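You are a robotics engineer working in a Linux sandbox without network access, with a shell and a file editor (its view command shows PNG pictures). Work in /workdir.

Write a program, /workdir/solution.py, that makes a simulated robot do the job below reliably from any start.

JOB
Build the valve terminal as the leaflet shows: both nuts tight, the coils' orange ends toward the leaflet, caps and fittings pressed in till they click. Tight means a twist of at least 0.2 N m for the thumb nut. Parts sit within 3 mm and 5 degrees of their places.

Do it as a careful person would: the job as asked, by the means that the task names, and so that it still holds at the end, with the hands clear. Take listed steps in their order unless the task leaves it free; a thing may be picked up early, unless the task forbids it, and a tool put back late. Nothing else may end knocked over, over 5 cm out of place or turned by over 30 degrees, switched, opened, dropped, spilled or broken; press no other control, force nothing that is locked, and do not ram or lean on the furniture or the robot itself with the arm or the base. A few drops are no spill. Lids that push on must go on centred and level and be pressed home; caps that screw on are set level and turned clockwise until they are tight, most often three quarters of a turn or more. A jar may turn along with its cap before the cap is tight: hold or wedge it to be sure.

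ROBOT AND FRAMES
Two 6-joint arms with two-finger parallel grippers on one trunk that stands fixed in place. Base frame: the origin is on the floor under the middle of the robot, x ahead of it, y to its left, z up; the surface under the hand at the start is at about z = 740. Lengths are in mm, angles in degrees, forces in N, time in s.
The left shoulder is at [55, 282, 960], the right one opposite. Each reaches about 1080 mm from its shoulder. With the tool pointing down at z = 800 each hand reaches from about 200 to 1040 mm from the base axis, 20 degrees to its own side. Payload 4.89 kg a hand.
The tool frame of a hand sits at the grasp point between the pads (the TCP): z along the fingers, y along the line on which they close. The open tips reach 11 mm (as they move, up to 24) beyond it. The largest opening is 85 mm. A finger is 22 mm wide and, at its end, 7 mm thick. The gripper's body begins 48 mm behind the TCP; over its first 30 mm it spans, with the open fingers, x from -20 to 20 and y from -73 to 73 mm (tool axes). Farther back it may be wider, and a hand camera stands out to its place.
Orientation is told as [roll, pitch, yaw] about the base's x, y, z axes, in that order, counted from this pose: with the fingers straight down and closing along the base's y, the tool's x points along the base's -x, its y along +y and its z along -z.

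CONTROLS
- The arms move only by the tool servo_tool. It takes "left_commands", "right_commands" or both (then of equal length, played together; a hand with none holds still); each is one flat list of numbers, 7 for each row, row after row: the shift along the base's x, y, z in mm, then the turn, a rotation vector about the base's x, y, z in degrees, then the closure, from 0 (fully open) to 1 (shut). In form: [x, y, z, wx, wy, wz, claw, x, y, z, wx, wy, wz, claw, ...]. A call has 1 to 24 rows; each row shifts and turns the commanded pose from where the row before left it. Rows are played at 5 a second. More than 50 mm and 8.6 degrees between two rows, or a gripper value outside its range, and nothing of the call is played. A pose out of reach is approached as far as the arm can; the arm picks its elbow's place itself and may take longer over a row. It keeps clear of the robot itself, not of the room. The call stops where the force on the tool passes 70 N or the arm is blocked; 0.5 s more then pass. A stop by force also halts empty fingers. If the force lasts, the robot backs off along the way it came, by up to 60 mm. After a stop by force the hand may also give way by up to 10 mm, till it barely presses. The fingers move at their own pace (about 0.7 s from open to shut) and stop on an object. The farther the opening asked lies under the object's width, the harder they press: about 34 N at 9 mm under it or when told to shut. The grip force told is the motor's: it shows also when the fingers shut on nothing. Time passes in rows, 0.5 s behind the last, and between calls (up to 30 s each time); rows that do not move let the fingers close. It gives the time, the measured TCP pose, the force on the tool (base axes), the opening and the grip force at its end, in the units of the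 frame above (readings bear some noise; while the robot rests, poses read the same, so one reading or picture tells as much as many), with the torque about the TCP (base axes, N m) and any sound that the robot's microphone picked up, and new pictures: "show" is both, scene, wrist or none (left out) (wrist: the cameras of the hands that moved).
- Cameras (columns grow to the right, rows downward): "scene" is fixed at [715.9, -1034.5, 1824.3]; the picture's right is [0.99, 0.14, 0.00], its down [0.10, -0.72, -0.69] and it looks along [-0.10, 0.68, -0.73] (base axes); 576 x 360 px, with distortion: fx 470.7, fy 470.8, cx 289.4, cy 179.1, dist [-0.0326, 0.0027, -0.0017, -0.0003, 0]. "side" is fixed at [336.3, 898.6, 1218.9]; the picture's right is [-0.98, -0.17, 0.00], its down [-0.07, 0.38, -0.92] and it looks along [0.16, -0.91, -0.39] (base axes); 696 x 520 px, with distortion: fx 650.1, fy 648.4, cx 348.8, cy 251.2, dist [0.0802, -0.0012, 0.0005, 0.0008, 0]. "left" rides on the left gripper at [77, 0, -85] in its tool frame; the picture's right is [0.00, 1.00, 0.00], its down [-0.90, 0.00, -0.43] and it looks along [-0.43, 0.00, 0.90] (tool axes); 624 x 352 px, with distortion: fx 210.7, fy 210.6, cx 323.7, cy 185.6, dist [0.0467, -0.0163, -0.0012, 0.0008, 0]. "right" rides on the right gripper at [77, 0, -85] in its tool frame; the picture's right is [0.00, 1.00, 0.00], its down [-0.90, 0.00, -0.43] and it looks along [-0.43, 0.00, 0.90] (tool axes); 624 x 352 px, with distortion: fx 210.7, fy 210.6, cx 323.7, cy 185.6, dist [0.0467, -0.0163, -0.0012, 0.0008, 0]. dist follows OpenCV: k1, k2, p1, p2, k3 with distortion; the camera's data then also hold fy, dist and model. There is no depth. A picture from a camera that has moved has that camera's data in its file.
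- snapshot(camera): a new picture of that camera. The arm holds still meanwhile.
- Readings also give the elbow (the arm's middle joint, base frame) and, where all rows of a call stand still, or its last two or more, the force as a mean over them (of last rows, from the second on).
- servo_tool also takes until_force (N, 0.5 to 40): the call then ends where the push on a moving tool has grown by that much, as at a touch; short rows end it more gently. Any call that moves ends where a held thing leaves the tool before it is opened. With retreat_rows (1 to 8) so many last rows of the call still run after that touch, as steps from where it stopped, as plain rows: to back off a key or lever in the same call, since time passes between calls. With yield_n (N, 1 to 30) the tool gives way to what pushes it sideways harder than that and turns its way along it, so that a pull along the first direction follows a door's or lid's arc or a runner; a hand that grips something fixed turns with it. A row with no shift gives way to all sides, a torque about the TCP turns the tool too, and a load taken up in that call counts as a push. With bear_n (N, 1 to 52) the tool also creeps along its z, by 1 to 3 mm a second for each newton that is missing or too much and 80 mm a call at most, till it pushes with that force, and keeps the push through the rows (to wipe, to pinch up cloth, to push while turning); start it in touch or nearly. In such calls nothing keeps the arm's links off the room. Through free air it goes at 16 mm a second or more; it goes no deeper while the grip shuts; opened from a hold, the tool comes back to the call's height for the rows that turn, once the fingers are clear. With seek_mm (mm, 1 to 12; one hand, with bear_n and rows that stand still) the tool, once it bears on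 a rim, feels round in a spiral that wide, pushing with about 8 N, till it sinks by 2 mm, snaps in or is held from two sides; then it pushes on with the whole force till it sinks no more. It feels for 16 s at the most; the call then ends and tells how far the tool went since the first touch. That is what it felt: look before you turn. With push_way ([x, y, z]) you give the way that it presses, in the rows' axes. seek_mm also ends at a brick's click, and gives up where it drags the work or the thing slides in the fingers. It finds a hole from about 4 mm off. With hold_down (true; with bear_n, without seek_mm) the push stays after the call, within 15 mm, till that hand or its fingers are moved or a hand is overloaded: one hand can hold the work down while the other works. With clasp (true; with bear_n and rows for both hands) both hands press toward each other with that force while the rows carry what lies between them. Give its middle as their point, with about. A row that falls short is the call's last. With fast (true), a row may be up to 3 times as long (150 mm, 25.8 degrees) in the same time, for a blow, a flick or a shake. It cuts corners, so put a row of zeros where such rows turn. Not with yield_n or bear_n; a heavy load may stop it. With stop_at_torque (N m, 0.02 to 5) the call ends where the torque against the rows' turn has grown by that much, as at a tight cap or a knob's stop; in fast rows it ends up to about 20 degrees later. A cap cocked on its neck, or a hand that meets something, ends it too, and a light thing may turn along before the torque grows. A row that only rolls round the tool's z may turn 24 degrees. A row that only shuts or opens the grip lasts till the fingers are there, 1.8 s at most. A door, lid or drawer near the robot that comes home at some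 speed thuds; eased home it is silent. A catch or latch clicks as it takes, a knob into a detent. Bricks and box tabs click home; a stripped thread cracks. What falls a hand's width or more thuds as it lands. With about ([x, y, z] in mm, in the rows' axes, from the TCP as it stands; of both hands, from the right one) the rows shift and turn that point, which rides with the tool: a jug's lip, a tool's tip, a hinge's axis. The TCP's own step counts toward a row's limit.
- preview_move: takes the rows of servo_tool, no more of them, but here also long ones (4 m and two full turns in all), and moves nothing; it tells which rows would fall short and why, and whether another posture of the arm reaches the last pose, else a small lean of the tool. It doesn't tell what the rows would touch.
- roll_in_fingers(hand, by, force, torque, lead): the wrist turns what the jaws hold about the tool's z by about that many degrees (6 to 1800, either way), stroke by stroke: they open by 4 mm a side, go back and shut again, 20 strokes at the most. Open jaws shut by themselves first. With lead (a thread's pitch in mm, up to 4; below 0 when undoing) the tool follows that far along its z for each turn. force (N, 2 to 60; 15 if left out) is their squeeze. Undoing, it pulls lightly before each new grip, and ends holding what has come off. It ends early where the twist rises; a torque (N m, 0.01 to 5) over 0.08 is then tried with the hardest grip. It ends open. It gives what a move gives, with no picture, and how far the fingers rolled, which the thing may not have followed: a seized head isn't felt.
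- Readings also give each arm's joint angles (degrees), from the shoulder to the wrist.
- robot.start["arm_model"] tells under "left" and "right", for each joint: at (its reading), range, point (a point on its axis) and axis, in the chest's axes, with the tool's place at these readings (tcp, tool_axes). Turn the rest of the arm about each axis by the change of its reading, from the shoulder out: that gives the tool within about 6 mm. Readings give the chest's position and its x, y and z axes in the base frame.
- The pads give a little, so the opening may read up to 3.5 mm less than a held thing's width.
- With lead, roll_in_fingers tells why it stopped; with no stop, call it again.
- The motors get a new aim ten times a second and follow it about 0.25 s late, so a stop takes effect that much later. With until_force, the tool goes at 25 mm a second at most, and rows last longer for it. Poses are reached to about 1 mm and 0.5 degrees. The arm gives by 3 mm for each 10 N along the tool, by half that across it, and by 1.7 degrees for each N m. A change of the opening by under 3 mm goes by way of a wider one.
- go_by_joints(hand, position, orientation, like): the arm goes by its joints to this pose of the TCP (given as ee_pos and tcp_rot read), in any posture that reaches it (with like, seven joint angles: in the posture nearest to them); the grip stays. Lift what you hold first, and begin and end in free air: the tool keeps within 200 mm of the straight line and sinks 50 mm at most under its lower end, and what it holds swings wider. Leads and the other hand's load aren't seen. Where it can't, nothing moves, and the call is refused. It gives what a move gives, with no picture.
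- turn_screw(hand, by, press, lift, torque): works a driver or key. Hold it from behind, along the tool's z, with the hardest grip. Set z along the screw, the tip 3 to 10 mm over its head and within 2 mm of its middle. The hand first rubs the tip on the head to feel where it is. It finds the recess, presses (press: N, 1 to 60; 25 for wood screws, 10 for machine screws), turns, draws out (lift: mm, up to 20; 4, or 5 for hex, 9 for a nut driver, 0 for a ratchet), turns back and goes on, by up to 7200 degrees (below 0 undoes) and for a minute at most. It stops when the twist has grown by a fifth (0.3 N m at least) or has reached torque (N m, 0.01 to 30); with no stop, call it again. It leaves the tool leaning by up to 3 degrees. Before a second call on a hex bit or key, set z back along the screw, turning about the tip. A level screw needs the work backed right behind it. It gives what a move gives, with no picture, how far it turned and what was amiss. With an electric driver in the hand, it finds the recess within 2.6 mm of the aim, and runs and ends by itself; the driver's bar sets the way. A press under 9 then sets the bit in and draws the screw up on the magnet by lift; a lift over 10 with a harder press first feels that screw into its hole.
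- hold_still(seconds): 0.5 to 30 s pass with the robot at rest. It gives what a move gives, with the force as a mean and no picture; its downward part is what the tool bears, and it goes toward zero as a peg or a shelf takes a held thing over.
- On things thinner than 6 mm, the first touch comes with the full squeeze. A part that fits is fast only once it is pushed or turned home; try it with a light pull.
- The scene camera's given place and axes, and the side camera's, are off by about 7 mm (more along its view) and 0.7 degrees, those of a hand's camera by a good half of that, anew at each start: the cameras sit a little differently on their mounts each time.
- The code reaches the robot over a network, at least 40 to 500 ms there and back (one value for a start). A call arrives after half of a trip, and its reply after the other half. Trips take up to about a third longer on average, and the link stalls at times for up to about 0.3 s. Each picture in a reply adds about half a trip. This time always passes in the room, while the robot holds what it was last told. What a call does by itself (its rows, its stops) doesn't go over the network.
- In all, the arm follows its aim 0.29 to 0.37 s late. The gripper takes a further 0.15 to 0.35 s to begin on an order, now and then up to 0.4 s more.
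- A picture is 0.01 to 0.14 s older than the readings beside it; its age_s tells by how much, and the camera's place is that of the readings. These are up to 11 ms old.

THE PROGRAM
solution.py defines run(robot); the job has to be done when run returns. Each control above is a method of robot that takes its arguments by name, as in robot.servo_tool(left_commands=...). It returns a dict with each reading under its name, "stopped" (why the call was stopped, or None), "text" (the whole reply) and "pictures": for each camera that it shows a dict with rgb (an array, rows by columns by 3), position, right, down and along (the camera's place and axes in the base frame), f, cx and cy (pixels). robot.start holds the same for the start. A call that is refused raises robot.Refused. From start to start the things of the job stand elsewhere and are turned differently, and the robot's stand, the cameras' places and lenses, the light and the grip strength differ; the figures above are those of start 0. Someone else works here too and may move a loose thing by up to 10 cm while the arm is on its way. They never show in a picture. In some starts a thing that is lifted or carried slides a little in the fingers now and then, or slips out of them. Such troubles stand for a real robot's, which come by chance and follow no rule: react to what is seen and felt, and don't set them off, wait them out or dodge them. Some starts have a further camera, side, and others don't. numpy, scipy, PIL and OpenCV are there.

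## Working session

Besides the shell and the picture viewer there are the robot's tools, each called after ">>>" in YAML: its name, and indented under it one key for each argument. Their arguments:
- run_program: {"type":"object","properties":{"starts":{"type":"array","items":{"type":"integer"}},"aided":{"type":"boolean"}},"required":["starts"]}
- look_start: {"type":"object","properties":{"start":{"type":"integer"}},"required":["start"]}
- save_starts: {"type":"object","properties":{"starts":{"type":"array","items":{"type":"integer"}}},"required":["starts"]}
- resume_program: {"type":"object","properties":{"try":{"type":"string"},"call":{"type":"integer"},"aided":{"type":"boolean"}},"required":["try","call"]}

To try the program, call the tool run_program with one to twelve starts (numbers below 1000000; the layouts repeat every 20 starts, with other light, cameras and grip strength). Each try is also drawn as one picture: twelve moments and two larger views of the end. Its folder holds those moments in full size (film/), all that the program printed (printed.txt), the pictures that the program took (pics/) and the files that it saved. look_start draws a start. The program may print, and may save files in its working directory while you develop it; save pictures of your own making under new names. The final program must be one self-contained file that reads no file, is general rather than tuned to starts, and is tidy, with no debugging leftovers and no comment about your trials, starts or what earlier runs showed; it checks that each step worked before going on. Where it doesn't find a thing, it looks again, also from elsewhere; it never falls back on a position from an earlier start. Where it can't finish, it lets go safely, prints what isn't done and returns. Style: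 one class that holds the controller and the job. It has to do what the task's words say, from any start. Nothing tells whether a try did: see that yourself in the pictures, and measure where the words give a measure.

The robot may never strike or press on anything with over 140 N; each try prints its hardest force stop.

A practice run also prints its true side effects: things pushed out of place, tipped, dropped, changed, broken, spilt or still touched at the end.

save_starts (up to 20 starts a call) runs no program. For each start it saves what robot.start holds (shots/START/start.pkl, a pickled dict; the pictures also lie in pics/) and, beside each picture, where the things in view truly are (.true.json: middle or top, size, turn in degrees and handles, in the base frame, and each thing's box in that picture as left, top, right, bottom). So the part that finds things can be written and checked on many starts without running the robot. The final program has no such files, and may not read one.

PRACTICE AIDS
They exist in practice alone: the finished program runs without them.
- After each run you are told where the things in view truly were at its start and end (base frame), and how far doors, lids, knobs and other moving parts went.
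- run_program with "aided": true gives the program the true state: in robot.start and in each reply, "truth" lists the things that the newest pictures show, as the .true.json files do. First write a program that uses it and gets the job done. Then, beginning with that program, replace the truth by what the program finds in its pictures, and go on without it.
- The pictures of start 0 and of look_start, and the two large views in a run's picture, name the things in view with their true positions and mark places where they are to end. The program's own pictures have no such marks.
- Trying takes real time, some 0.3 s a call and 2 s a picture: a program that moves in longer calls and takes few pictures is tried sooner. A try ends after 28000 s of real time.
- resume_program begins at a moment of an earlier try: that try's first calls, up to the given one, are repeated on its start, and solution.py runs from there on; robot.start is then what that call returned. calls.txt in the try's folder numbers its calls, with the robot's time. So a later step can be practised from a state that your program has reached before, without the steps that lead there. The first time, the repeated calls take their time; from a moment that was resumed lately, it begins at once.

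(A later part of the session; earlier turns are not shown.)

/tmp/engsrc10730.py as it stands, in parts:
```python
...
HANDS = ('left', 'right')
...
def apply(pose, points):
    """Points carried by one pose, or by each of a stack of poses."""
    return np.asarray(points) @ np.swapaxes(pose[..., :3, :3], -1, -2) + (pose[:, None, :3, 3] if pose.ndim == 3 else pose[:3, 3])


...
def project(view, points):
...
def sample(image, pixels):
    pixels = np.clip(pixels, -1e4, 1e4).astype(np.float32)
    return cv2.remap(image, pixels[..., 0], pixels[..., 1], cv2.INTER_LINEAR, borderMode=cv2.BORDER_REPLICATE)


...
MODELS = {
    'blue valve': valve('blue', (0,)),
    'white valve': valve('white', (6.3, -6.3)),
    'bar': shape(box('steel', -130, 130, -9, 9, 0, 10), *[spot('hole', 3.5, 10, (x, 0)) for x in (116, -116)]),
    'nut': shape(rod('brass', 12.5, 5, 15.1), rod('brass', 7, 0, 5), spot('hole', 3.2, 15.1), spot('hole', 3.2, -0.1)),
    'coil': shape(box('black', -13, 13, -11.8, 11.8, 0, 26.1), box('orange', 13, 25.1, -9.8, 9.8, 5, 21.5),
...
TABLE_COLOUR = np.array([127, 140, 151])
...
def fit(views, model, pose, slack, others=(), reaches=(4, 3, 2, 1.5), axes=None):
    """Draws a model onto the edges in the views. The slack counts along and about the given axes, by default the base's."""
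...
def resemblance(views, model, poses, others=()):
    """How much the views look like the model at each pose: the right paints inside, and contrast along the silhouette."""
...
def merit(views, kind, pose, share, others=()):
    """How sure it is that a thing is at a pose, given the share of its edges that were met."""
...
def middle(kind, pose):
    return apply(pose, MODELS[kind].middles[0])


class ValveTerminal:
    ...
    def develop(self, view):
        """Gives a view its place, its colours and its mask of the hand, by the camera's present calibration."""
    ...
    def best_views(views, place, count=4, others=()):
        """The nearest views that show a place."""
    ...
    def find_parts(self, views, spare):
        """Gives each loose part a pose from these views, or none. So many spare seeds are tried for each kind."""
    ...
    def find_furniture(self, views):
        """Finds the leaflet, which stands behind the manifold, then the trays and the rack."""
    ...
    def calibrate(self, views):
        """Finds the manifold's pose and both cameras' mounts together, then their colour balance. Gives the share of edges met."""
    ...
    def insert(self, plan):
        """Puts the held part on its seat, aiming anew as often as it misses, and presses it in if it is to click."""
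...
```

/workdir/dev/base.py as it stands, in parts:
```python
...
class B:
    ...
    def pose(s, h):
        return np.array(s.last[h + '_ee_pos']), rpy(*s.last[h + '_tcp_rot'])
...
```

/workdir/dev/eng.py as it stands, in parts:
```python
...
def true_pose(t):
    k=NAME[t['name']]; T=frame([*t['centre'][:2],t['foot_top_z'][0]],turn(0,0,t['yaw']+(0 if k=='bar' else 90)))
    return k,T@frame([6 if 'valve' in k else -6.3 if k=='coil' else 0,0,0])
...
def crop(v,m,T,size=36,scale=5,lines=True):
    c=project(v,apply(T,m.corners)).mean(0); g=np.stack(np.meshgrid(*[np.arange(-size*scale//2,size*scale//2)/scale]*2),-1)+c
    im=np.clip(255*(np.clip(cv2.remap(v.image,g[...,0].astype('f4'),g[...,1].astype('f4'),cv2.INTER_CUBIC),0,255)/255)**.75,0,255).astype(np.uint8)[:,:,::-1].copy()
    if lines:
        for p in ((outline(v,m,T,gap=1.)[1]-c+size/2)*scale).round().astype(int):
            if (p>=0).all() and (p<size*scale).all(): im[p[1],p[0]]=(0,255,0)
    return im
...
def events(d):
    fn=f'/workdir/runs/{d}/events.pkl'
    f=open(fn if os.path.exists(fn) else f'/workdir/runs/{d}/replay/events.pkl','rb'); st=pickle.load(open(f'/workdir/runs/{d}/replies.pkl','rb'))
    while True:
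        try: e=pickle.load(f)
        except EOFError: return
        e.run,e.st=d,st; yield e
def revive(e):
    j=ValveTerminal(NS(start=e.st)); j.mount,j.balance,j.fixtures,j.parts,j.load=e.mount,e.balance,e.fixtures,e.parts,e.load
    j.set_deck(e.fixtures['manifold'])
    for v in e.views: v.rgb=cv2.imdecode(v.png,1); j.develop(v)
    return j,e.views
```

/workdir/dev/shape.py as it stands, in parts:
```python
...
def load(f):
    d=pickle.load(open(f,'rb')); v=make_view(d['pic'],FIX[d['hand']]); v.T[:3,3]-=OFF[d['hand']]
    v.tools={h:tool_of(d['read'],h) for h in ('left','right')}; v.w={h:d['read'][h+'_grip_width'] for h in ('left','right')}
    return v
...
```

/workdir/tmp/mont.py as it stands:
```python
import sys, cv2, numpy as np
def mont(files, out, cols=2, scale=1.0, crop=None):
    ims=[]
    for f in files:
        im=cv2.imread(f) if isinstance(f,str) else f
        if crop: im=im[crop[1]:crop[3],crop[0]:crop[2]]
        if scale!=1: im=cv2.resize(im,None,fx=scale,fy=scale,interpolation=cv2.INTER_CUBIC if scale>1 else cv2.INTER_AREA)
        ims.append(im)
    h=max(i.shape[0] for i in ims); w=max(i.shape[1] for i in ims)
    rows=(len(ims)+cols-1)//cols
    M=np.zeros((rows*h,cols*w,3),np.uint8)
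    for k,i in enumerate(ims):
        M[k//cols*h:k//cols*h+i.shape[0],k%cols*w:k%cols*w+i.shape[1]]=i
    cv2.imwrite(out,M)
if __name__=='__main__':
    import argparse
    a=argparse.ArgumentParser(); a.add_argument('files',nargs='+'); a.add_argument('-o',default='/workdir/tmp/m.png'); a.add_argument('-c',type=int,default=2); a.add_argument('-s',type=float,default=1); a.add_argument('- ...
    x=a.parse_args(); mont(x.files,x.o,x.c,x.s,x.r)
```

```bash
cd /workdir; cmp solution.py tmp/solution_v8_clean.py && echo "solution.py = clean v8"; grep -v "#" runs/030_start408/log.txt | cut -c1-330; echo; grep -v "#" runs/030_start419/log.txt | cut -c1-250 | tail -16; echo; grep -v "#" runs/030_start419/log.txt | cut -c1-200 | grep -n -B6 -A3 "bar could not" | head -50
```

```text
solution.py = clean v8
[91 2383] survey [ 597.92 -110.17  763.73] blu 0.67 whi 0.31(587,-598,743 t0) whi MISSING blu 0.57 bar 0.87 nut 0.84 nut 0.71 coi 0.74 coi 0.74 coi 0.67 coi 0.65 cap 0.83 cap 0.77 cap 0.71 cap 0.70 sil 0.64 sil 0.54 gau 0.58 gre 0.75
[91 2387] plan blue valve ('left', 2.7, array([607., 200., 787.]), array([-0., -0.,  1.]), array([-0., -0., -0.]), 41)
[93 2409] confirm blue valve 0.62 0.69 [-0.  -0.1  0. ]
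[102 2417] gripped blue valve 26.1 26.0
[102 2417] ease [0. 0. 0.]
[104 2423] in hand blue valve 0.53 0.53 0.61 [-0.6 -0.1 -0.1] -0.2
[104 2423] needle None
[106 2426] lowered blue valve 1.0 
[109 2429] inspect blue valve 1 [ 0.63  0.79 -0.56  0.33]
[109 2432] plan white valve ('right', 9.4, array([ 587., -573.,  807.]), array([-0., -0.,  0.]), array([ -0.,  -0., -90.]), 24)
[111 2458] confirm white valve 0.21 0.27 [-1.5  4.8 -0. ]
[111 2458] PRINT Trouble: the white valve is not where it was.
[116 2472] inspect blue valve 3 [ 0.59  0.64 -0.38  0.39]
[198 3063] survey [ 597.92 -110.17  763.73] whi MISSING whi MISSING blu 0.54 bar 0.77 nut 0.66 nut 0.57 coi 0.75 coi 0.73 coi 0.72 coi 0.61 cap 0.78 cap 0.72 cap 0.70 cap 0.62 sil 0.61 sil 0.60 gau 0.56 gre 0.65
[198 3063] PRINT Trouble: no white valve is to be seen.
[203 3085] inspect blue valve 3 [ 0.6   0.64 -0.55  0.33]
[302 4004] survey [ 597.92 -110.17  763.73] whi 0.29(583,-606,747 t18) whi 0.29(738,-570,744 t10) blu 0.59 bar 0.71 nut 0.73 nut 0.63 coi 0.78 coi 0.74 coi 0.65 coi 0.40(590,-502,754 t90) cap 0.79 cap 0.73 cap 0.71 cap 0.71 sil 0.66 sil 0.63 gau 0.56 gre 0.63
[302 4004] PRINT DEV STOP

[578 2891] needle None
[581 2895] lowered silencer 0.6 heard: snap
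[584 2897] inspect silencer 1 [ 0.76  0.7   2.15 -0.74]
[587 2901] pushed silencer 0.3 
[593 2912] inspect silencer 3 [ 0.73  0.62  1.11 -0.26]
[593 2915] plan silencer ('right', 10.5, array([ 605., -347.,  781.]), array([24., -6., 76.]), array([-39., -23., 120.]), 29)
[595 2921] confirm silencer 0.35 0.62 [-0.5 -0.4  0.1]
[601 2925] gripped silencer 14.1 15.5
[601 2925] ease [0. 0. 0.]
[603 2928] DROP silencer 16 7 25 [ 604. -202.  855.]
[605 2929] PRINT Trouble: the silencer was dropped for practice.
[638 3032] survey [ 597.86 -109.99  764.01] sil 0.68(624,-208,766 t30) gau 0.68 gre 0.72
[638 3036] plan silencer None
[638 3207] PRINT Trouble: the silencer cannot be gripped where it is.
[671 3324] survey [ 597.86 -109.99  764.01] sil 0.72(624,-208,766 t29) gau 0.71 gre 0.70
[671 3324] PRINT DEV STOP

38-[99 906] plan bar None
39-[99 964] drag bar right [14.  0.  0.] 5.6
40-[101 981] confirm bar 0.84 0.81 [ 0.3 -0.1 -0. ]
41-[109 1000] plan bar ('right', 4.2, array([ 691., -119.,  771.]), array([-0.,  0., 92.]), array([-0., -0., 90.]), 31)
42-[111 1004] confirm bar 0.85 0.77 [-0.5 -0.1  0. ]
43-[115 1008] gripped bar 0.1 18.0
44:[116 1009] PRINT Trouble: the bar could not be taken.
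45-[121 1021] inspect blue valve 3 [ 0.69  0.74 -0.38  0.11]
46-[121 1021] inspect white valve 4 [ 0.58  0.71 -0.29 -0.53]
47-[121 1021] inspect white valve 3 [ 0.61  0.7  -0.14 -0.11]
--
51-[160 1358] inspect white valve 4 [ 0.57  0.68  0.03 -0.56]
52-[160 1359] inspect white valve 3 [ 0.6   0.71  0.03 -0.14]
53-[160 1359] inspect blue valve 3 [ 0.72  0.74  0.44 -0.08]
54-[160 1365] plan bar ('right', 5.6, array([ 700., -102.,  771.]), array([-0., -0., 92.]), array([-0., -0., 90.]), 31)
55-[162 1370] confirm bar 0.91 0.81 [-0.3  0.8 -0. ]
56-[167 1374] gripped bar 0.0 18.0
57:[168 1375] PRINT Trouble: the bar could not be taken.
58-[173 1389] inspect blue valve 3 [ 0.66  0.71 -0.17  0.09]
59-[173 1390] inspect white valve 4 [ 0.58  0.69 -0.18 -0.56]
60-[173 1390] inspect white valve 3 [ 0.65  0.75 -0.33 -0.11]
```

```bash
cd /workdir && cat > dev/t34.py <<'E'
exec(open('/workdir/dev/eng.py').read())
e=next(x for x in events('030_start408') if x.tag=='find_parts'); j,V=revive(e); print(j.balance)
pickle.dump(e,open('tmp/e408.pkl','wb'))
ims=[]
for c,foot,yaw in (((668,138),744,-76),((504,220),740,1)):
    k,T=true_pose(dict(name='white solenoid valve',centre=c,foot_top_z=(foot,0),yaw=yaw))
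    B=j.best_views(V,middle(k,T),4); pose,share=fit(B,MODELS[k],T,[3,3,1,.1,.1,4]); print('share',share,'merit',merit(B,k,pose,share),'res',resemblance(B,MODELS[k],pose[None]))
    for v in B:
        ims.append(crop(v,MODELS[k],pose,90,4,False))
        pts=apply(pose,[[-15,0,28],[-15,8,28],[10,-8,28],[0,13,14],[0,-13,14],[26,0,50]]); col=sample(v.image,project(v,pts[None]))
        hsv=cv2.cvtColor(col,cv2.COLOR_RGB2HSV)[0]; print(v.hand,[(int(h),round(float(s),2),round(float(x)/255,2)) for h,s,x in hsv], v.rgb[tuple(project(v,pts)[0].astype(int)[::-1])])
cv2.imwrite('tmp/a.png',np.vstack([np.hstack(ims[:4]),np.hstack(ims[4:8])]))
E
OMP_NUM_THREADS=1 timeout 100 python3 dev/t34.py
```

```text
{'left': array([1.84, 1.79, 1.72], dtype=float32), 'right': array([1.22, 1.21, 1.26], dtype=float32)}
share 0.6697846781925704 merit 0.13864140984499426 res [0.14]
left [(29, 0.23, 1.14), (29, 0.23, 1.16), (30, 0.23, 1.07), (30, 0.24, 1.13), (32, 0.27, 0.38), (42, 0.46, 0.5)] [158 143 130]
left [(31, 0.24, 0.96), (30, 0.24, 0.95), (30, 0.25, 0.88), (32, 0.23, 0.44), (30, 0.24, 0.93), (44, 0.45, 0.43)] [133 121 108]
right [(21, 0.03, 0.9), (20, 0.03, 0.91), (20, 0.03, 0.87), (25, 0.03, 0.9), (53, 0.05, 0.36), (52, 0.28, 0.39)] [189 188 179]
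left [(30, 0.24, 1.07), (28, 0.23, 1.07), (30, 0.24, 1.02), (30, 0.23, 1.06), (32, 0.28, 0.39), (42, 0.48, 0.46)] [147 133 120]
share 0.6791236188419947 merit 0.03780976332731358 res [0.04]
left [(32, 0.23, 1.01), (30, 0.24, 1.01), (31, 0.23, 1.0), (31, 0.18, 0.59), (29, 0.23, 1.02), (47, 0.41, 0.52)] [140 129 115]
left [(29, 0.23, 1.23), (30, 0.23, 1.23), (30, 0.22, 1.18), (34, 0.18, 0.64), (30, 0.23, 1.22), (44, 0.41, 0.52)] [171 155 140]
Traceback (most recent call last):
  File "/workdir/dev/t34.py", line 12, in <module>
    cv2.imwrite('tmp/a.png',np.vstack([np.hstack(ims[:4]),np.hstack(ims[4:8])]))
                            ~~~~~~~~~^^^^^^^^^^^^^^^^^^^^^^^^^^^^^^^^^^^^^^^^^^
    return _nx.concatenate(arrs, 0, dtype=dtype, casting=casting)
           ~~~~~~~~~~~~~~~^^^^^^^^^^^^^^^^^^^^^^^^^^^^^^^^^^^^^^^
ValueError: all the input array dimensions except for the concatenation axis must match exactly, but along dimension 1, the array at index 0 has size 1440 and the array at index 1 has size 720
```

View /workdir/tmp/a.png

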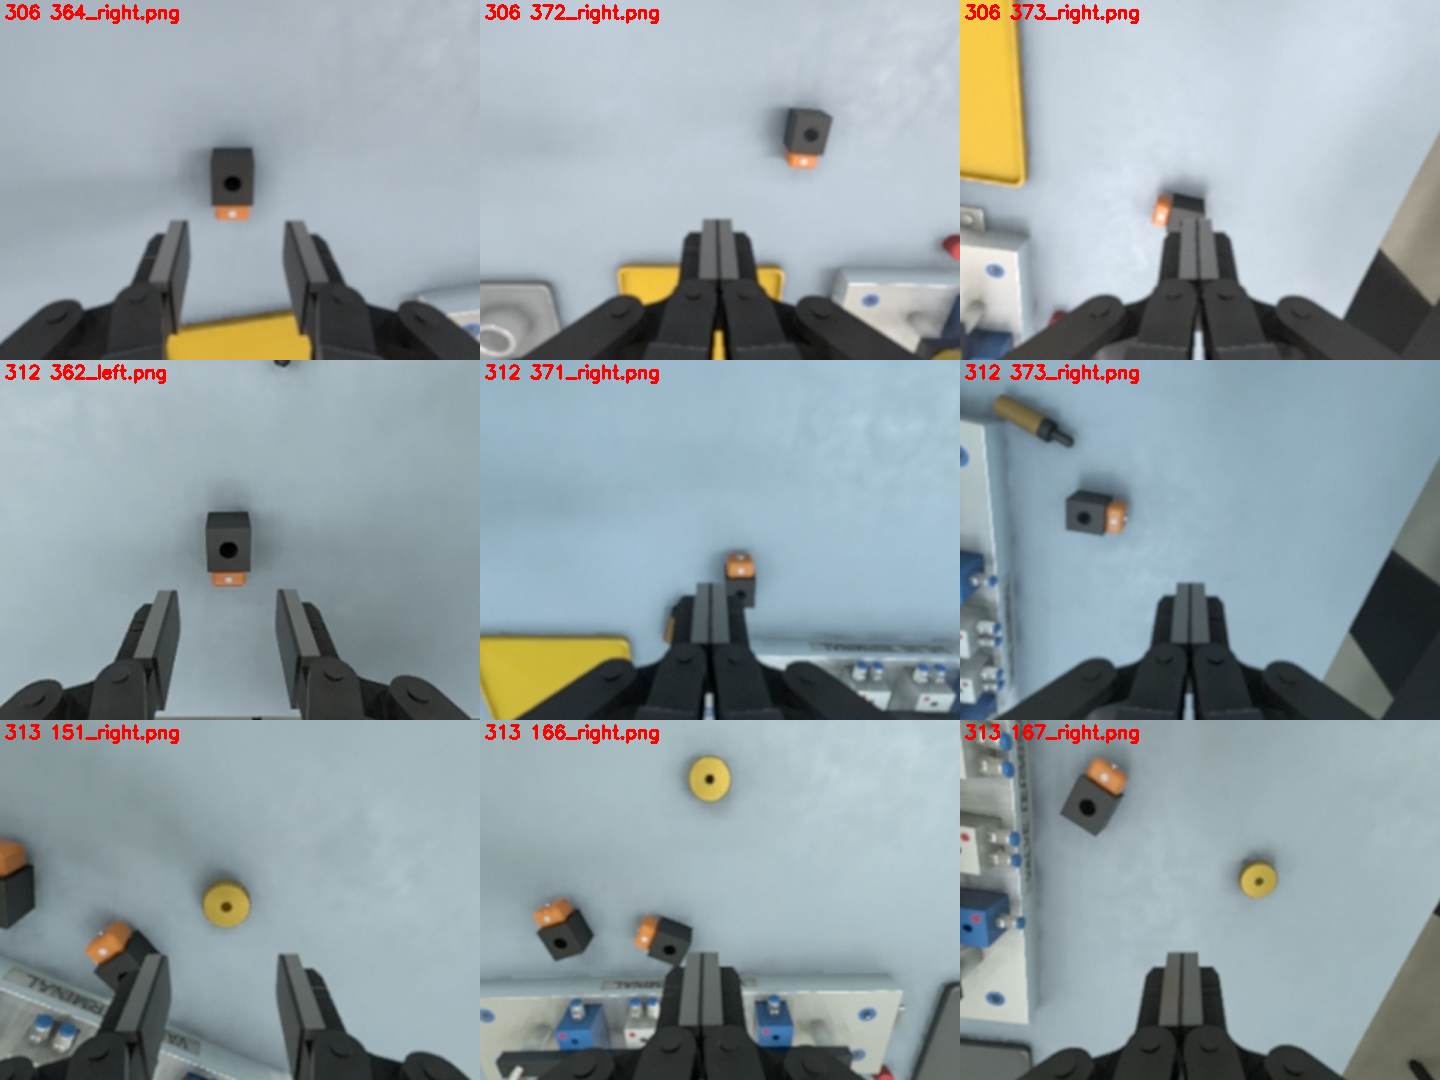

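```bash
cd /workdir && cat > dev/t35.py <<'E'
exec(open('/workdir/dev/eng.py').read())
for d in sorted(x for r in sys.argv[1:] for x in glob.glob(f'runs/{r}_*')):
    run=os.path.basename(d); e=next(x for x in events(run) if x.tag=='find_parts'); e.views=e.views[:20]; j,V=revive(e); out=[]
    for hand in HANDS:
        pixels = np.vstack([view.rgb[view.open > 0][::7] for view in V if view.hand == hand]).astype(float)
        bluish = np.log((pixels[:, 2] + 4) / (pixels[:, 0] + 4))
        old=TABLE_COLOUR / np.median(pixels[(bluish > 0.04) & (bluish < 0.7) & (pixels[:, 1] > 50)], 0)
        b=bluish-np.median(bluish[pixels[:,1]>50])
        new=TABLE_COLOUR / np.median(pixels[(b > -0.1) & (b < 0.5) & (pixels[:, 1] > 50)], 0)
        out.append('%s med %+.2f old %s ratio %s'%(hand[0],np.median(bluish[pixels[:,1]>50]),old.round(2),' '.join('%.3f'%x for x in new/old)))
    print(run,' | '.join(out),flush=True)
E
export OMP_NUM_THREADS=1; timeout 100 python3 dev/t35.py 030 > tmp/o1.txt & timeout 100 python3 dev/t35.py 023 022 > tmp/o2.txt; wait; cat tmp/o1.txt tmp/o2.txt
```

```text
030_start400 l med +0.07 old [0.93 0.92 0.99] ratio 1.000 1.000 1.000 | r med +0.03 old [0.89 0.9  0.96] ratio 0.993 0.994 1.000
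030_start403 l med +0.11 old [1.2  1.17 1.21] ratio 1.000 1.000 1.008 | r med +0.05 old [1.08 1.05 1.09] ratio 0.967 0.971 0.986
030_start404 l med +0.07 old [1.1  1.11 1.17] ratio 1.000 1.000 1.008 | r med +0.13 old [1.07 1.02 1.04] ratio 1.008 1.007 1.007
030_start405 l med +0.09 old [1.03 1.02 1.09] ratio 1.000 1.000 1.000 | r med +0.13 old [0.91 0.88 0.89] ratio 1.007 1.006 1.012
030_start407 l med +0.28 old [0.99 0.92 0.91] ratio 1.058 1.027 0.988 | r med +0.35 old [1.17 1.04 0.98] ratio 1.069 1.038 0.994
030_start408 l med -0.01 old [1.84 1.75 1.7 ] ratio 0.750 0.860 0.957 | r med +0.09 old [1.22 1.21 1.26] ratio 0.990 1.000 0.992
030_start409 l med +0.16 old [0.91 0.89 0.9 ] ratio 0.993 0.994 0.994 | r med +0.07 old [0.89 0.9  0.94] ratio 1.000 1.006 1.006
030_start410 l med +0.13 old [1.22 1.22 1.23] ratio 1.000 1.000 1.000 | r med +0.13 old [1.1  1.07 1.09] ratio 1.009 1.000 1.000
030_start414 l med +0.13 old [0.96 0.93 0.96] ratio 1.000 1.000 1.000 | r med +0.17 old [1.12 1.06 1.07] ratio 1.000 1.000 0.993
030_start415 l med +0.15 old [1.32 1.3  1.31] ratio 1.000 1.000 1.000 | r med +0.06 old [1.06 1.07 1.09] ratio 1.000 1.008 1.007
030_start416 l med +0.07 old [0.98 0.97 1.06] ratio 1.000 1.000 1.000 | r med +0.06 old [1.08 1.04 1.15] ratio 0.992 1.008 1.000
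030_start419 l med +0.09 old [0.98 0.98 1.03] ratio 1.000 1.007 1.000 | r med +0.07 old [0.93 0.91 0.96] ratio 0.986 0.987 1.000
022_start11 l med +0.17 old [1.12 1.06 1.09] ratio 0.991 0.992 0.986 | r med +0.20 old [1.08 0.99 1.  ] ratio 1.017 1.022 1.007
022_start31 l med +0.23 old [1.09 1.04 1.02] ratio 1.027 1.015 1.007 | r med +0.22 old [1.03 0.98 0.96] ratio 1.017 1.007 0.994
022_start60 l med +0.10 old [0.98 0.99 1.01] ratio 1.008 1.000 1.007 | r med +0.09 old [1.05 1.04 1.07] ratio 1.000 1.007 1.007
022_start61 l med +0.16 old [1.02 0.97 1.  ] ratio 1.000 0.993 0.993 | r med +0.11 old [1.01 0.97 1.01] ratio 1.016 1.014 1.020
022_start62 l med +0.23 old [0.81 0.73 0.76] ratio 1.020 1.011 0.995 | r med +0.06 old [0.79 0.77 0.82] ratio 0.988 0.995 1.000
022_start63 l med +0.18 old [0.95 0.9  0.92] ratio 0.985 0.987 0.982 | r med +0.18 old [1.06 0.98 0.97] ratio 1.008 1.007 1.006
022_start64 l med +0.12 old [0.89 0.87 0.89] ratio 1.000 1.006 1.000 | r med +0.11 old [0.9  0.85 0.89] ratio 1.007 1.019 1.024
022_start65 l med +0.06 old [0.79 0.79 0.84] ratio 0.994 0.994 1.000 | r med +0.10 old [0.89 0.85 0.9 ] ratio 0.986 0.988 0.994
022_start66 l med +0.19 old [1.03 0.98 0.99] ratio 1.008 1.000 1.000 | r med +0.22 old [0.98 0.89 0.92] ratio 1.016 1.013 0.988
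022_start67 l med +0.15 old [1.06 1.02 1.05] ratio 1.000 1.000 0.993 | r med +0.44 old [1.19 0.96 0.9 ] ratio 1.049 1.021 0.994
022_start68 l med +0.16 old [1.04 1.   1.03] ratio 1.000 1.000 0.993 | r med +0.18 old [1.09 1.01 1.02] ratio 1.009 1.015 1.014
022_start70 l med +0.18 old [1.1  1.04 1.06] ratio 0.991 0.993 0.986 | r med +0.13 old [0.99 0.97 0.97] ratio 1.000 1.007 1.006
023_start101 l med +0.18 old [1.01 0.97 0.97] ratio 0.992 0.986 0.981 | r med +0.17 old [1.18 1.12 1.12] ratio 1.000 1.000 0.993
023_start102 l med +0.16 old [0.85 0.83 0.84] ratio 0.987 0.994 0.994 | r med +0.18 old [0.95 0.92 0.92] ratio 1.023 1.020 1.006
023_start105 l med +0.24 old [1.1  1.   1.03] ratio 1.036 1.014 0.993 | r med +0.05 old [1.02 1.02 1.06] ratio 0.977 0.993 1.000
023_start108 l med +0.17 old [1.04 0.99 1.01] ratio 0.992 0.993 0.987 | r med +0.20 old [1.07 1.   1.01] ratio 1.026 1.022 1.014
023_start109 l med +0.07 old [0.77 0.79 0.83] ratio 0.994 0.994 1.000 | r med +0.00 old [0.72 0.74 0.78] ratio 0.989 0.995 1.005
023_start111 l med +0.14 old [1.02 1.01 1.02] ratio 1.000 1.000 0.993 | r med +0.13 old [0.82 0.8  0.82] ratio 1.000 1.000 1.005
023_start112 l med +0.24 old [0.93 0.89 0.87] ratio 1.054 1.026 1.000 | r med +0.26 old [1.09 1.01 0.99] ratio 1.084 1.062 1.034
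023_start113 l med +0.18 old [1.14 1.09 1.09] ratio 0.991 0.992 0.993 | r med +0.14 old [1.   0.95 0.97] ratio 1.000 1.000 1.000
023_start115 l med +0.16 old [1.02 0.98 0.99] ratio 0.992 0.993 0.993 | r med +0.12 old [0.91 0.88 0.89] ratio 0.993 0.988 1.000
023_start117 l med +0.10 old [1.   0.97 1.03] ratio 1.000 1.000 1.007 | r med +0.15 old [1.1  1.05 1.07] ratio 1.000 0.993 1.000
023_start118 l med +0.25 old [0.95 0.89 0.89] ratio 1.047 1.033 1.000 | r med +0.25 old [1.08 1.   0.99] ratio 1.063 1.037 1.000
023_start119 l med +0.09 old [1.   0.98 1.04] ratio 1.000 1.000 1.007 | r med +0.11 old [0.93 0.88 0.92] ratio 1.007 1.006 1.012
```

```bash
cd /workdir && python3 - <<'E'
import glob,os,cv2,numpy as np
f=sorted([x for x in glob.glob('/workdir/runs/030_start419/pics/*.png') if 'left' in os.path.basename(x) or 'right' in os.path.basename(x)],key=lambda x:int(os.path.basename(x).split('_')[0]))
cv2.imwrite('/workdir/tmp/b.png',np.hstack([cv2.resize(cv2.imread(x)[60:260,200:450],None,fx=2,fy=2,interpolation=cv2.INTER_CUBIC) for x in f[-3:]]))
E
```

```text
(no output)
```

View /workdir/tmp/b.png

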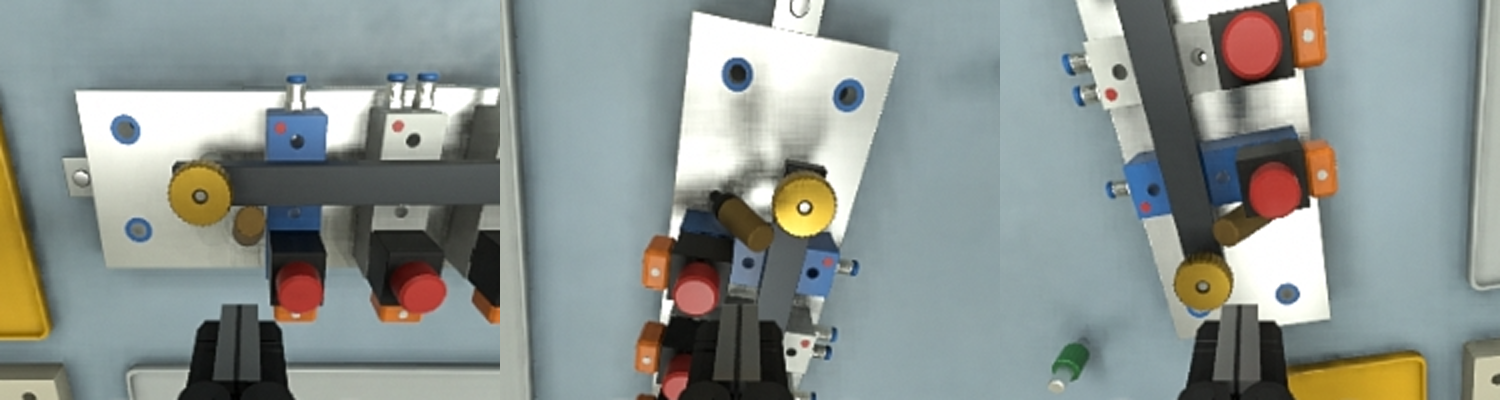

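```bash
cd /workdir; cmp solution.py tmp/solution_v8_clean.py && echo same; wc solution.py; grep -n "bluish" src/*.py
```

```text
same
  1749  12484 101233 solution.py
src/g_job.py:55:            bluish = np.log((pixels[:, 2] + 4) / (pixels[:, 0] + 4))
src/g_job.py:56:            self.balance[hand] = np.float32(TABLE_COLOUR / np.median(pixels[(bluish > 0.04) & (bluish < 0.7) & (pixels[:, 1] > 50)], 0))
```

```bash
cd /workdir; sed -n 30,110p src/g_job.py; cat dev/t35.py; cat dev/eng.py | head -80
```

```text
            self.park(OTHER[hand])
            self.set_opening(hand, 0)
            self.move(hand, frame((x, y, self.table + 300), DOWN), still=2, show=True)
            self.parked.discard(hand)
            score, pose = max((score, pose), self.spot_manifold([self.look(hand)]), key=lambda match: match[0])
        if score < 0.65:
            raise self.Trouble('the manifold is not to be seen')
        self.set_deck(pose)

    def calibrate(self, views):
        """Finds the manifold's pose and both cameras' mounts together, then their colour balance. Gives the share of edges met."""
        slack, drift = [30, 30, 6, 0.01, 0.01, 10] + [10, 10, 10, 2, 2, 2] * 2, np.zeros(18)
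        for reach in (12, 9, 7, 5, 3, 2, 2, 1.5):
            rows = []
            for view in views:
                view.pose = view.wrist @ self.mount[view.hand]
                points, pull, miss, weight = edge_misses(view, MODELS['manifold'], self.deck, reach, [(MODELS['posts'], self.deck)])
                mounts = [-levers(view.pose, points, pull) * (hand == view.hand) for hand in HANDS]
                rows.append((np.hstack([levers(self.deck, points, pull), *mounts]), miss, weight))
            step, _ = robust_step(*map(np.concatenate, zip(*rows)), reach / 5, slack, drift)
            drift += step
            self.set_deck(self.deck @ twist(step[:6]))
            self.mount = {hand: self.mount[hand] @ twist(part) for hand, part in zip(HANDS, step[6:].reshape(2, 6))}
        for hand in HANDS:
            pixels = np.vstack([view.rgb[view.open > 0][::7] for view in views if view.hand == hand]).astype(float)
            bluish = np.log((pixels[:, 2] + 4) / (pixels[:, 0] + 4))
            self.balance[hand] = np.float32(TABLE_COLOUR / np.median(pixels[(bluish > 0.04) & (bluish < 0.7) & (pixels[:, 1] > 50)], 0))
        for view in views:
            self.develop(view)
        return min(fit([view for view in views if view.hand == hand][:4], MODELS['manifold'], self.deck, [0.01] * 6,
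                       [(MODELS['posts'], self.deck)], (1.5,))[1] for hand in HANDS)

    def sweep(self, jitter):
        """Views of the manifold from all round and of the whole bench, by both hands."""
        views = []
        for hand in sorted(HANDS, key=lambda hand: hand != self.busy):
            side, shift = SIDE[hand], self.random.uniform(-jitter, jitter, 3) * [1, 1, 0]
            for yaw, lean in ((0, 22), (80, 15), (125, 0), (-90, -20)):
                views.append(self.look_at(hand, self.deck[:3, 3] + shift, yaw * side, (0, lean), 220))
            for x, y, lean in ((60, 120, 0), (190, 290, -12), (190, 410, -12), (10, 390, 0), (-175, 370, 0), (-175, 125, 0)):
                rotation = turn(0, lean, 0) @ DOWN
                views.append(self.look_from(hand, frame(self.deck[:3, 3] + shift + [x, y * side, 235] - rotation @ LENS, rotation)))
        return views

    def circle(self, place):
        """Views of one place from three sides."""
        hand = min(HANDS, key=lambda hand: norm(place - self.shoulder[hand]))
        yaws = (0, 60, -60) if place[0] > self.deck[0, 3] + 150 else (0, 100, -100)
        return [self.look_at(hand, np.r_[place[:2], self.table + 15], yaw, (0, 0), 230) for yaw in yaws]

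    def survey(self):
        """Finds the furniture and all loose parts anew; where one is missing or in doubt, looks again from elsewhere."""
        views = [] if self.focus is None else self.circle(self.focus)
        loose = [part for part in self.parts if not part.seated]
        for jitter, spare in ((0, 5), (50, 10), (70, 15)):
            views += self.sweep(jitter)
            self.calibrated = self.calibrated or self.calibrate(views) > 0.5
            if self.calibrated:
                self.find_furniture(views)
                self.find_parts(views, spare)
                doubtful = [part for part in loose if part.pose is not None and self.in_doubt(part)]
                for part in doubtful:
                    views += self.circle(middle(part.kind, part.pose))
                if doubtful:
                    self.find_parts(views, spare)
                if all(part.merit > FAIR_MERIT for part in loose):
                    break
        if not self.calibrated:
            raise self.Trouble('the cameras cannot be calibrated on the manifold')
        self.focus = None

    def dispute(self, part, why):
        """Notes that a part is not as it was believed to be."""
        self.disputed.append((part.kind, part.pose))
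        self.focus, part.seated = middle(part.kind, part.pose), False
        raise self.Trouble(f'the {part.kind} {why}')

    def confirm(self, view, part):
        """Checks in a close view, if that shows the place, that a part lies where it is believed to, and refines its pose."""
        others = self.screens(part.pose[:3, 3], part)
        if self.best_views([view], middle(part.kind, part.pose), others=others):
exec(open('/workdir/dev/eng.py').read())
for d in sorted(x for r in sys.argv[1:] for x in glob.glob(f'runs/{r}_*')):
    run=os.path.basename(d); e=next(x for x in events(run) if x.tag=='find_parts'); e.views=e.views[:20]; j,V=revive(e); out=[]
    for hand in HANDS:
        pixels = np.vstack([view.rgb[view.open > 0][::7] for view in V if view.hand == hand]).astype(float)
        bluish = np.log((pixels[:, 2] + 4) / (pixels[:, 0] + 4))
        old=TABLE_COLOUR / np.median(pixels[(bluish > 0.04) & (bluish < 0.7) & (pixels[:, 1] > 50)], 0)
        b=bluish-np.median(bluish[pixels[:,1]>50])
        new=TABLE_COLOUR / np.median(pixels[(b > -0.1) & (b < 0.5) & (pixels[:, 1] > 50)], 0)
        out.append('%s med %+.2f old %s ratio %s'%(hand[0],np.median(bluish[pixels[:,1]>50]),old.round(2),' '.join('%.3f'%x for x in new/old)))
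    print(run,' | '.join(out),flush=True)
import sys, pickle, glob, json, time, os
sys.path.insert(0,'/workdir/tmp')
from mont import mont
src=''.join(open(f).read() for f in sorted(glob.glob('/workdir/src/*.py')))
fn=f'/tmp/engsrc{os.getpid()}.py'; open(fn,'w').write(src); exec(compile(src,fn,'exec'))
np.set_printoptions(suppress=True,linewidth=200,precision=2,legacy='1.25')
NAME={'blue solenoid valve':'blue valve','white solenoid valve':'white valve','solenoid coil':'coil','clamp bar':'bar','red coil cap':'cap','thumb nut':'nut','exhaust silencer':'silencer'}
def true_pose(t):
    k=NAME[t['name']]; T=frame([*t['centre'][:2],t['foot_top_z'][0]],turn(0,0,t['yaw']+(0 if k=='bar' else 90)))
    return k,T@frame([6 if 'valve' in k else -6.3 if k=='coil' else 0,0,0])
def ready(s):
    d = pickle.load(open(sorted(glob.glob(f'/workdir/runs/*_start{s}/survey.pkl'))[-1], 'rb'))
    j=ValveTerminal(NS(start=d['log'][0]['read'])); V=[]; truth={}
    for l in d['log']:
        j.reply=dict(l['read'],pictures={l['hand']:l['pic']}); V.append(j.look(l['hand']))
        for t in l['truth'] or []: truth[(t['name'], *np.round(np.array(t['centre']) / 3))] = t
    j.set_deck(frame(d['M'])); j.q=j.calibrate(V)
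    return j,V,list(truth.values())
def draw(v, items, scale=3):
    im = cv2.resize(v.rgb[:, :, ::-1], None, fx=scale, fy=scale, interpolation=cv2.INTER_CUBIC)
    for m, T in items:
        for p in (outline(v, m, T)[1] + .5) * scale - .5: im[int(round(p[1])), int(round(p[0]))] = (0, 255, 0)
    return im
def crop(v,m,T,size=36,scale=5,lines=True):
    c=project(v,apply(T,m.corners)).mean(0); g=np.stack(np.meshgrid(*[np.arange(-size*scale//2,size*scale//2)/scale]*2),-1)+c
    im=np.clip(255*(np.clip(cv2.remap(v.image,g[...,0].astype('f4'),g[...,1].astype('f4'),cv2.INTER_CUBIC),0,255)/255)**.75,0,255).astype(np.uint8)[:,:,::-1].copy()
    if lines:
        for p in ((outline(v,m,T,gap=1.)[1]-c+size/2)*scale).round().astype(int):
            if (p>=0).all() and (p<size*scale).all(): im[p[1],p[0]]=(0,255,0)
    return im
ALL=(0,1,2,6,9,10,12,13,14,17,19)
def events(d):
    fn=f'/workdir/runs/{d}/events.pkl'
    f=open(fn if os.path.exists(fn) else f'/workdir/runs/{d}/replay/events.pkl','rb'); st=pickle.load(open(f'/workdir/runs/{d}/replies.pkl','rb'))
    while True:
        try: e=pickle.load(f)
        except EOFError: return
        e.run,e.st=d,st; yield e
def revive(e):
    j=ValveTerminal(NS(start=e.st)); j.mount,j.balance,j.fixtures,j.parts,j.load=e.mount,e.balance,e.fixtures,e.parts,e.load
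    j.set_deck(e.fixtures['manifold'])
    for v in e.views: v.rgb=cv2.imdecode(v.png,1); j.develop(v)
    return j,e.views
```

```bash
cd /workdir; python3 - <<'E'
import sys
sys.path.insert(0,'dev'); from sub import sub
sub('g_', """            bluish = np.log((pixels[:, 2] + 4) / (pixels[:, 0] + 4))
            self.balance[hand] = np.float32(TABLE_COLOUR / np.median(pixels[(bluish > 0.04) & (bluish < 0.7) & (pixels[:, 1] > 50)], 0))
""", """            pixels = pixels[pixels[:, 1] > 50]
            bluish = np.log((pixels[:, 2] + 4) / (pixels[:, 0] + 4))
            bench = (bluish > min(0.04, np.median(bluish) - 0.1)) & (bluish < 0.7)
            self.balance[hand] = np.float32(TABLE_COLOUR / np.median(pixels[bench], 0))
""")
E
cat > dev/t36.py <<'E'
exec(open('/workdir/dev/eng.py').read())
e=pickle.load(open('tmp/e408.pkl','rb'))
j,V=revive(e)
print(len(V), j.balance)
t=time.time()
print(j.calibrate(V[:20])); print(j.balance)
for v in V: j.develop(v)
j.find_furniture(V); j.find_parts(V,5)
for p in j.parts: print(p.kind, None if p.pose is None else p.pose[:3,3], round(p.merit,2))
print(time.time()-t)
E
timeout 280 python3 dev/t36.py
```

```text
20 {'left': array([1.84, 1.79, 1.72], dtype=float32), 'right': array([1.22, 1.21, 1.26], dtype=float32)}
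0.8127718101205917
{'left': array([1.38, 1.51, 1.62], dtype=float32), 'right': array([1.21, 1.21, 1.25], dtype=float32)}
blue valve [599.03 200.58 743.74] 0.76
white valve [674.21 139.76 743.74] 0.71
white valve [504.32 225.56 739.73] 0.61
blue valve [682.75 339.28 739.73] 0.65
bar [688.29 -94.71 739.72] 0.8
nut [ 473.85 -133.57  739.83] 0.81
nut [ 519.79 -200.36  739.83] 0.78
coil [ 849.28 -354.67  739.83] 0.75
coil [ 376.13 -243.43  739.82] 0.72
coil [ 656.46 -436.24  743.83] 0.64
coil [ 600.71 -512.51  739.83] 0.6
cap [ 406.62 -168.78  739.83] 0.82
cap [792.7  -97.5  743.83] 0.76
cap [498.87  -7.88 739.83] 0.75
cap [792.2   13.76 743.83] 0.73
silencer [ 541.01 -268.52  739.73] 0.72
silencer [ 654.16 -274.34  739.73] 0.7
gauge [ 414.98 -403.58  739.73] 0.57
green fitting [ 950.41 -386.18  739.73] 0.63
45.20601010322571
```

```bash
cd /workdir; timeout 200 python3 dev/t35.py 028 030 2>&1 | cut -c1-200
```

```text
Traceback (most recent call last):
  File "/workdir/dev/t35.py", line 3, in <module>
    run=os.path.basename(d); e=next(x for x in events(run) if x.tag=='find_parts'); e.views=e.views[:20]; j,V=revive(e); out=[]
                               ~~~~^^^^^^^^^^^^^^^^^^^^^^^^^^^^^^^^^^^^^^^^^^^^^^^
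  File "/workdir/dev/t35.py", line 3, in <genexpr>
    run=os.path.basename(d); e=next(x for x in events(run) if x.tag=='find_parts'); e.views=e.views[:20]; j,V=revive(e); out=[]
                                               ~~~~~~^^^^^
  File "<string>", line 34, in events
FileNotFoundError: [Errno 2] No such file or directory: '/workdir/runs/028_start301/replay/events.pkl'
```

```bash
cd /workdir; python3 dev/build.py; diff solution.py tmp/solution_v8_clean.py; awk 'length>140' solution.py | wc -l; python3 -c "import solution; print(solution.run)"; python3 -m pyflakes solution.py 2>/dev/null; grep -n "open(\|pickle\|truth\|imwrite" solution.py; cp solution.py tmp/solution_v9_clean.py; rm -rf src_v9; cp -r src src_v9; df -h /workdir | tail -1; pgrep -fa python | head
```

```text
1752 lines
1166d1165
<             pixels = pixels[pixels[:, 1] > 50]
1168,1169c1167
<             bench = (bluish > min(0.04, np.median(bluish) - 0.1)) & (bluish < 0.7)
<             self.balance[hand] = np.float32(TABLE_COLOUR / np.median(pixels[bench], 0))
---
>             self.balance[hand] = np.float32(TABLE_COLOUR / np.median(pixels[(bluish > 0.04) & (bluish < 0.7) & (pixels[:, 1] > 50)], 0))
0
<function run at 0x7faf07765bc0>
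/dev/vda        252G   22G   60G  27% /
```

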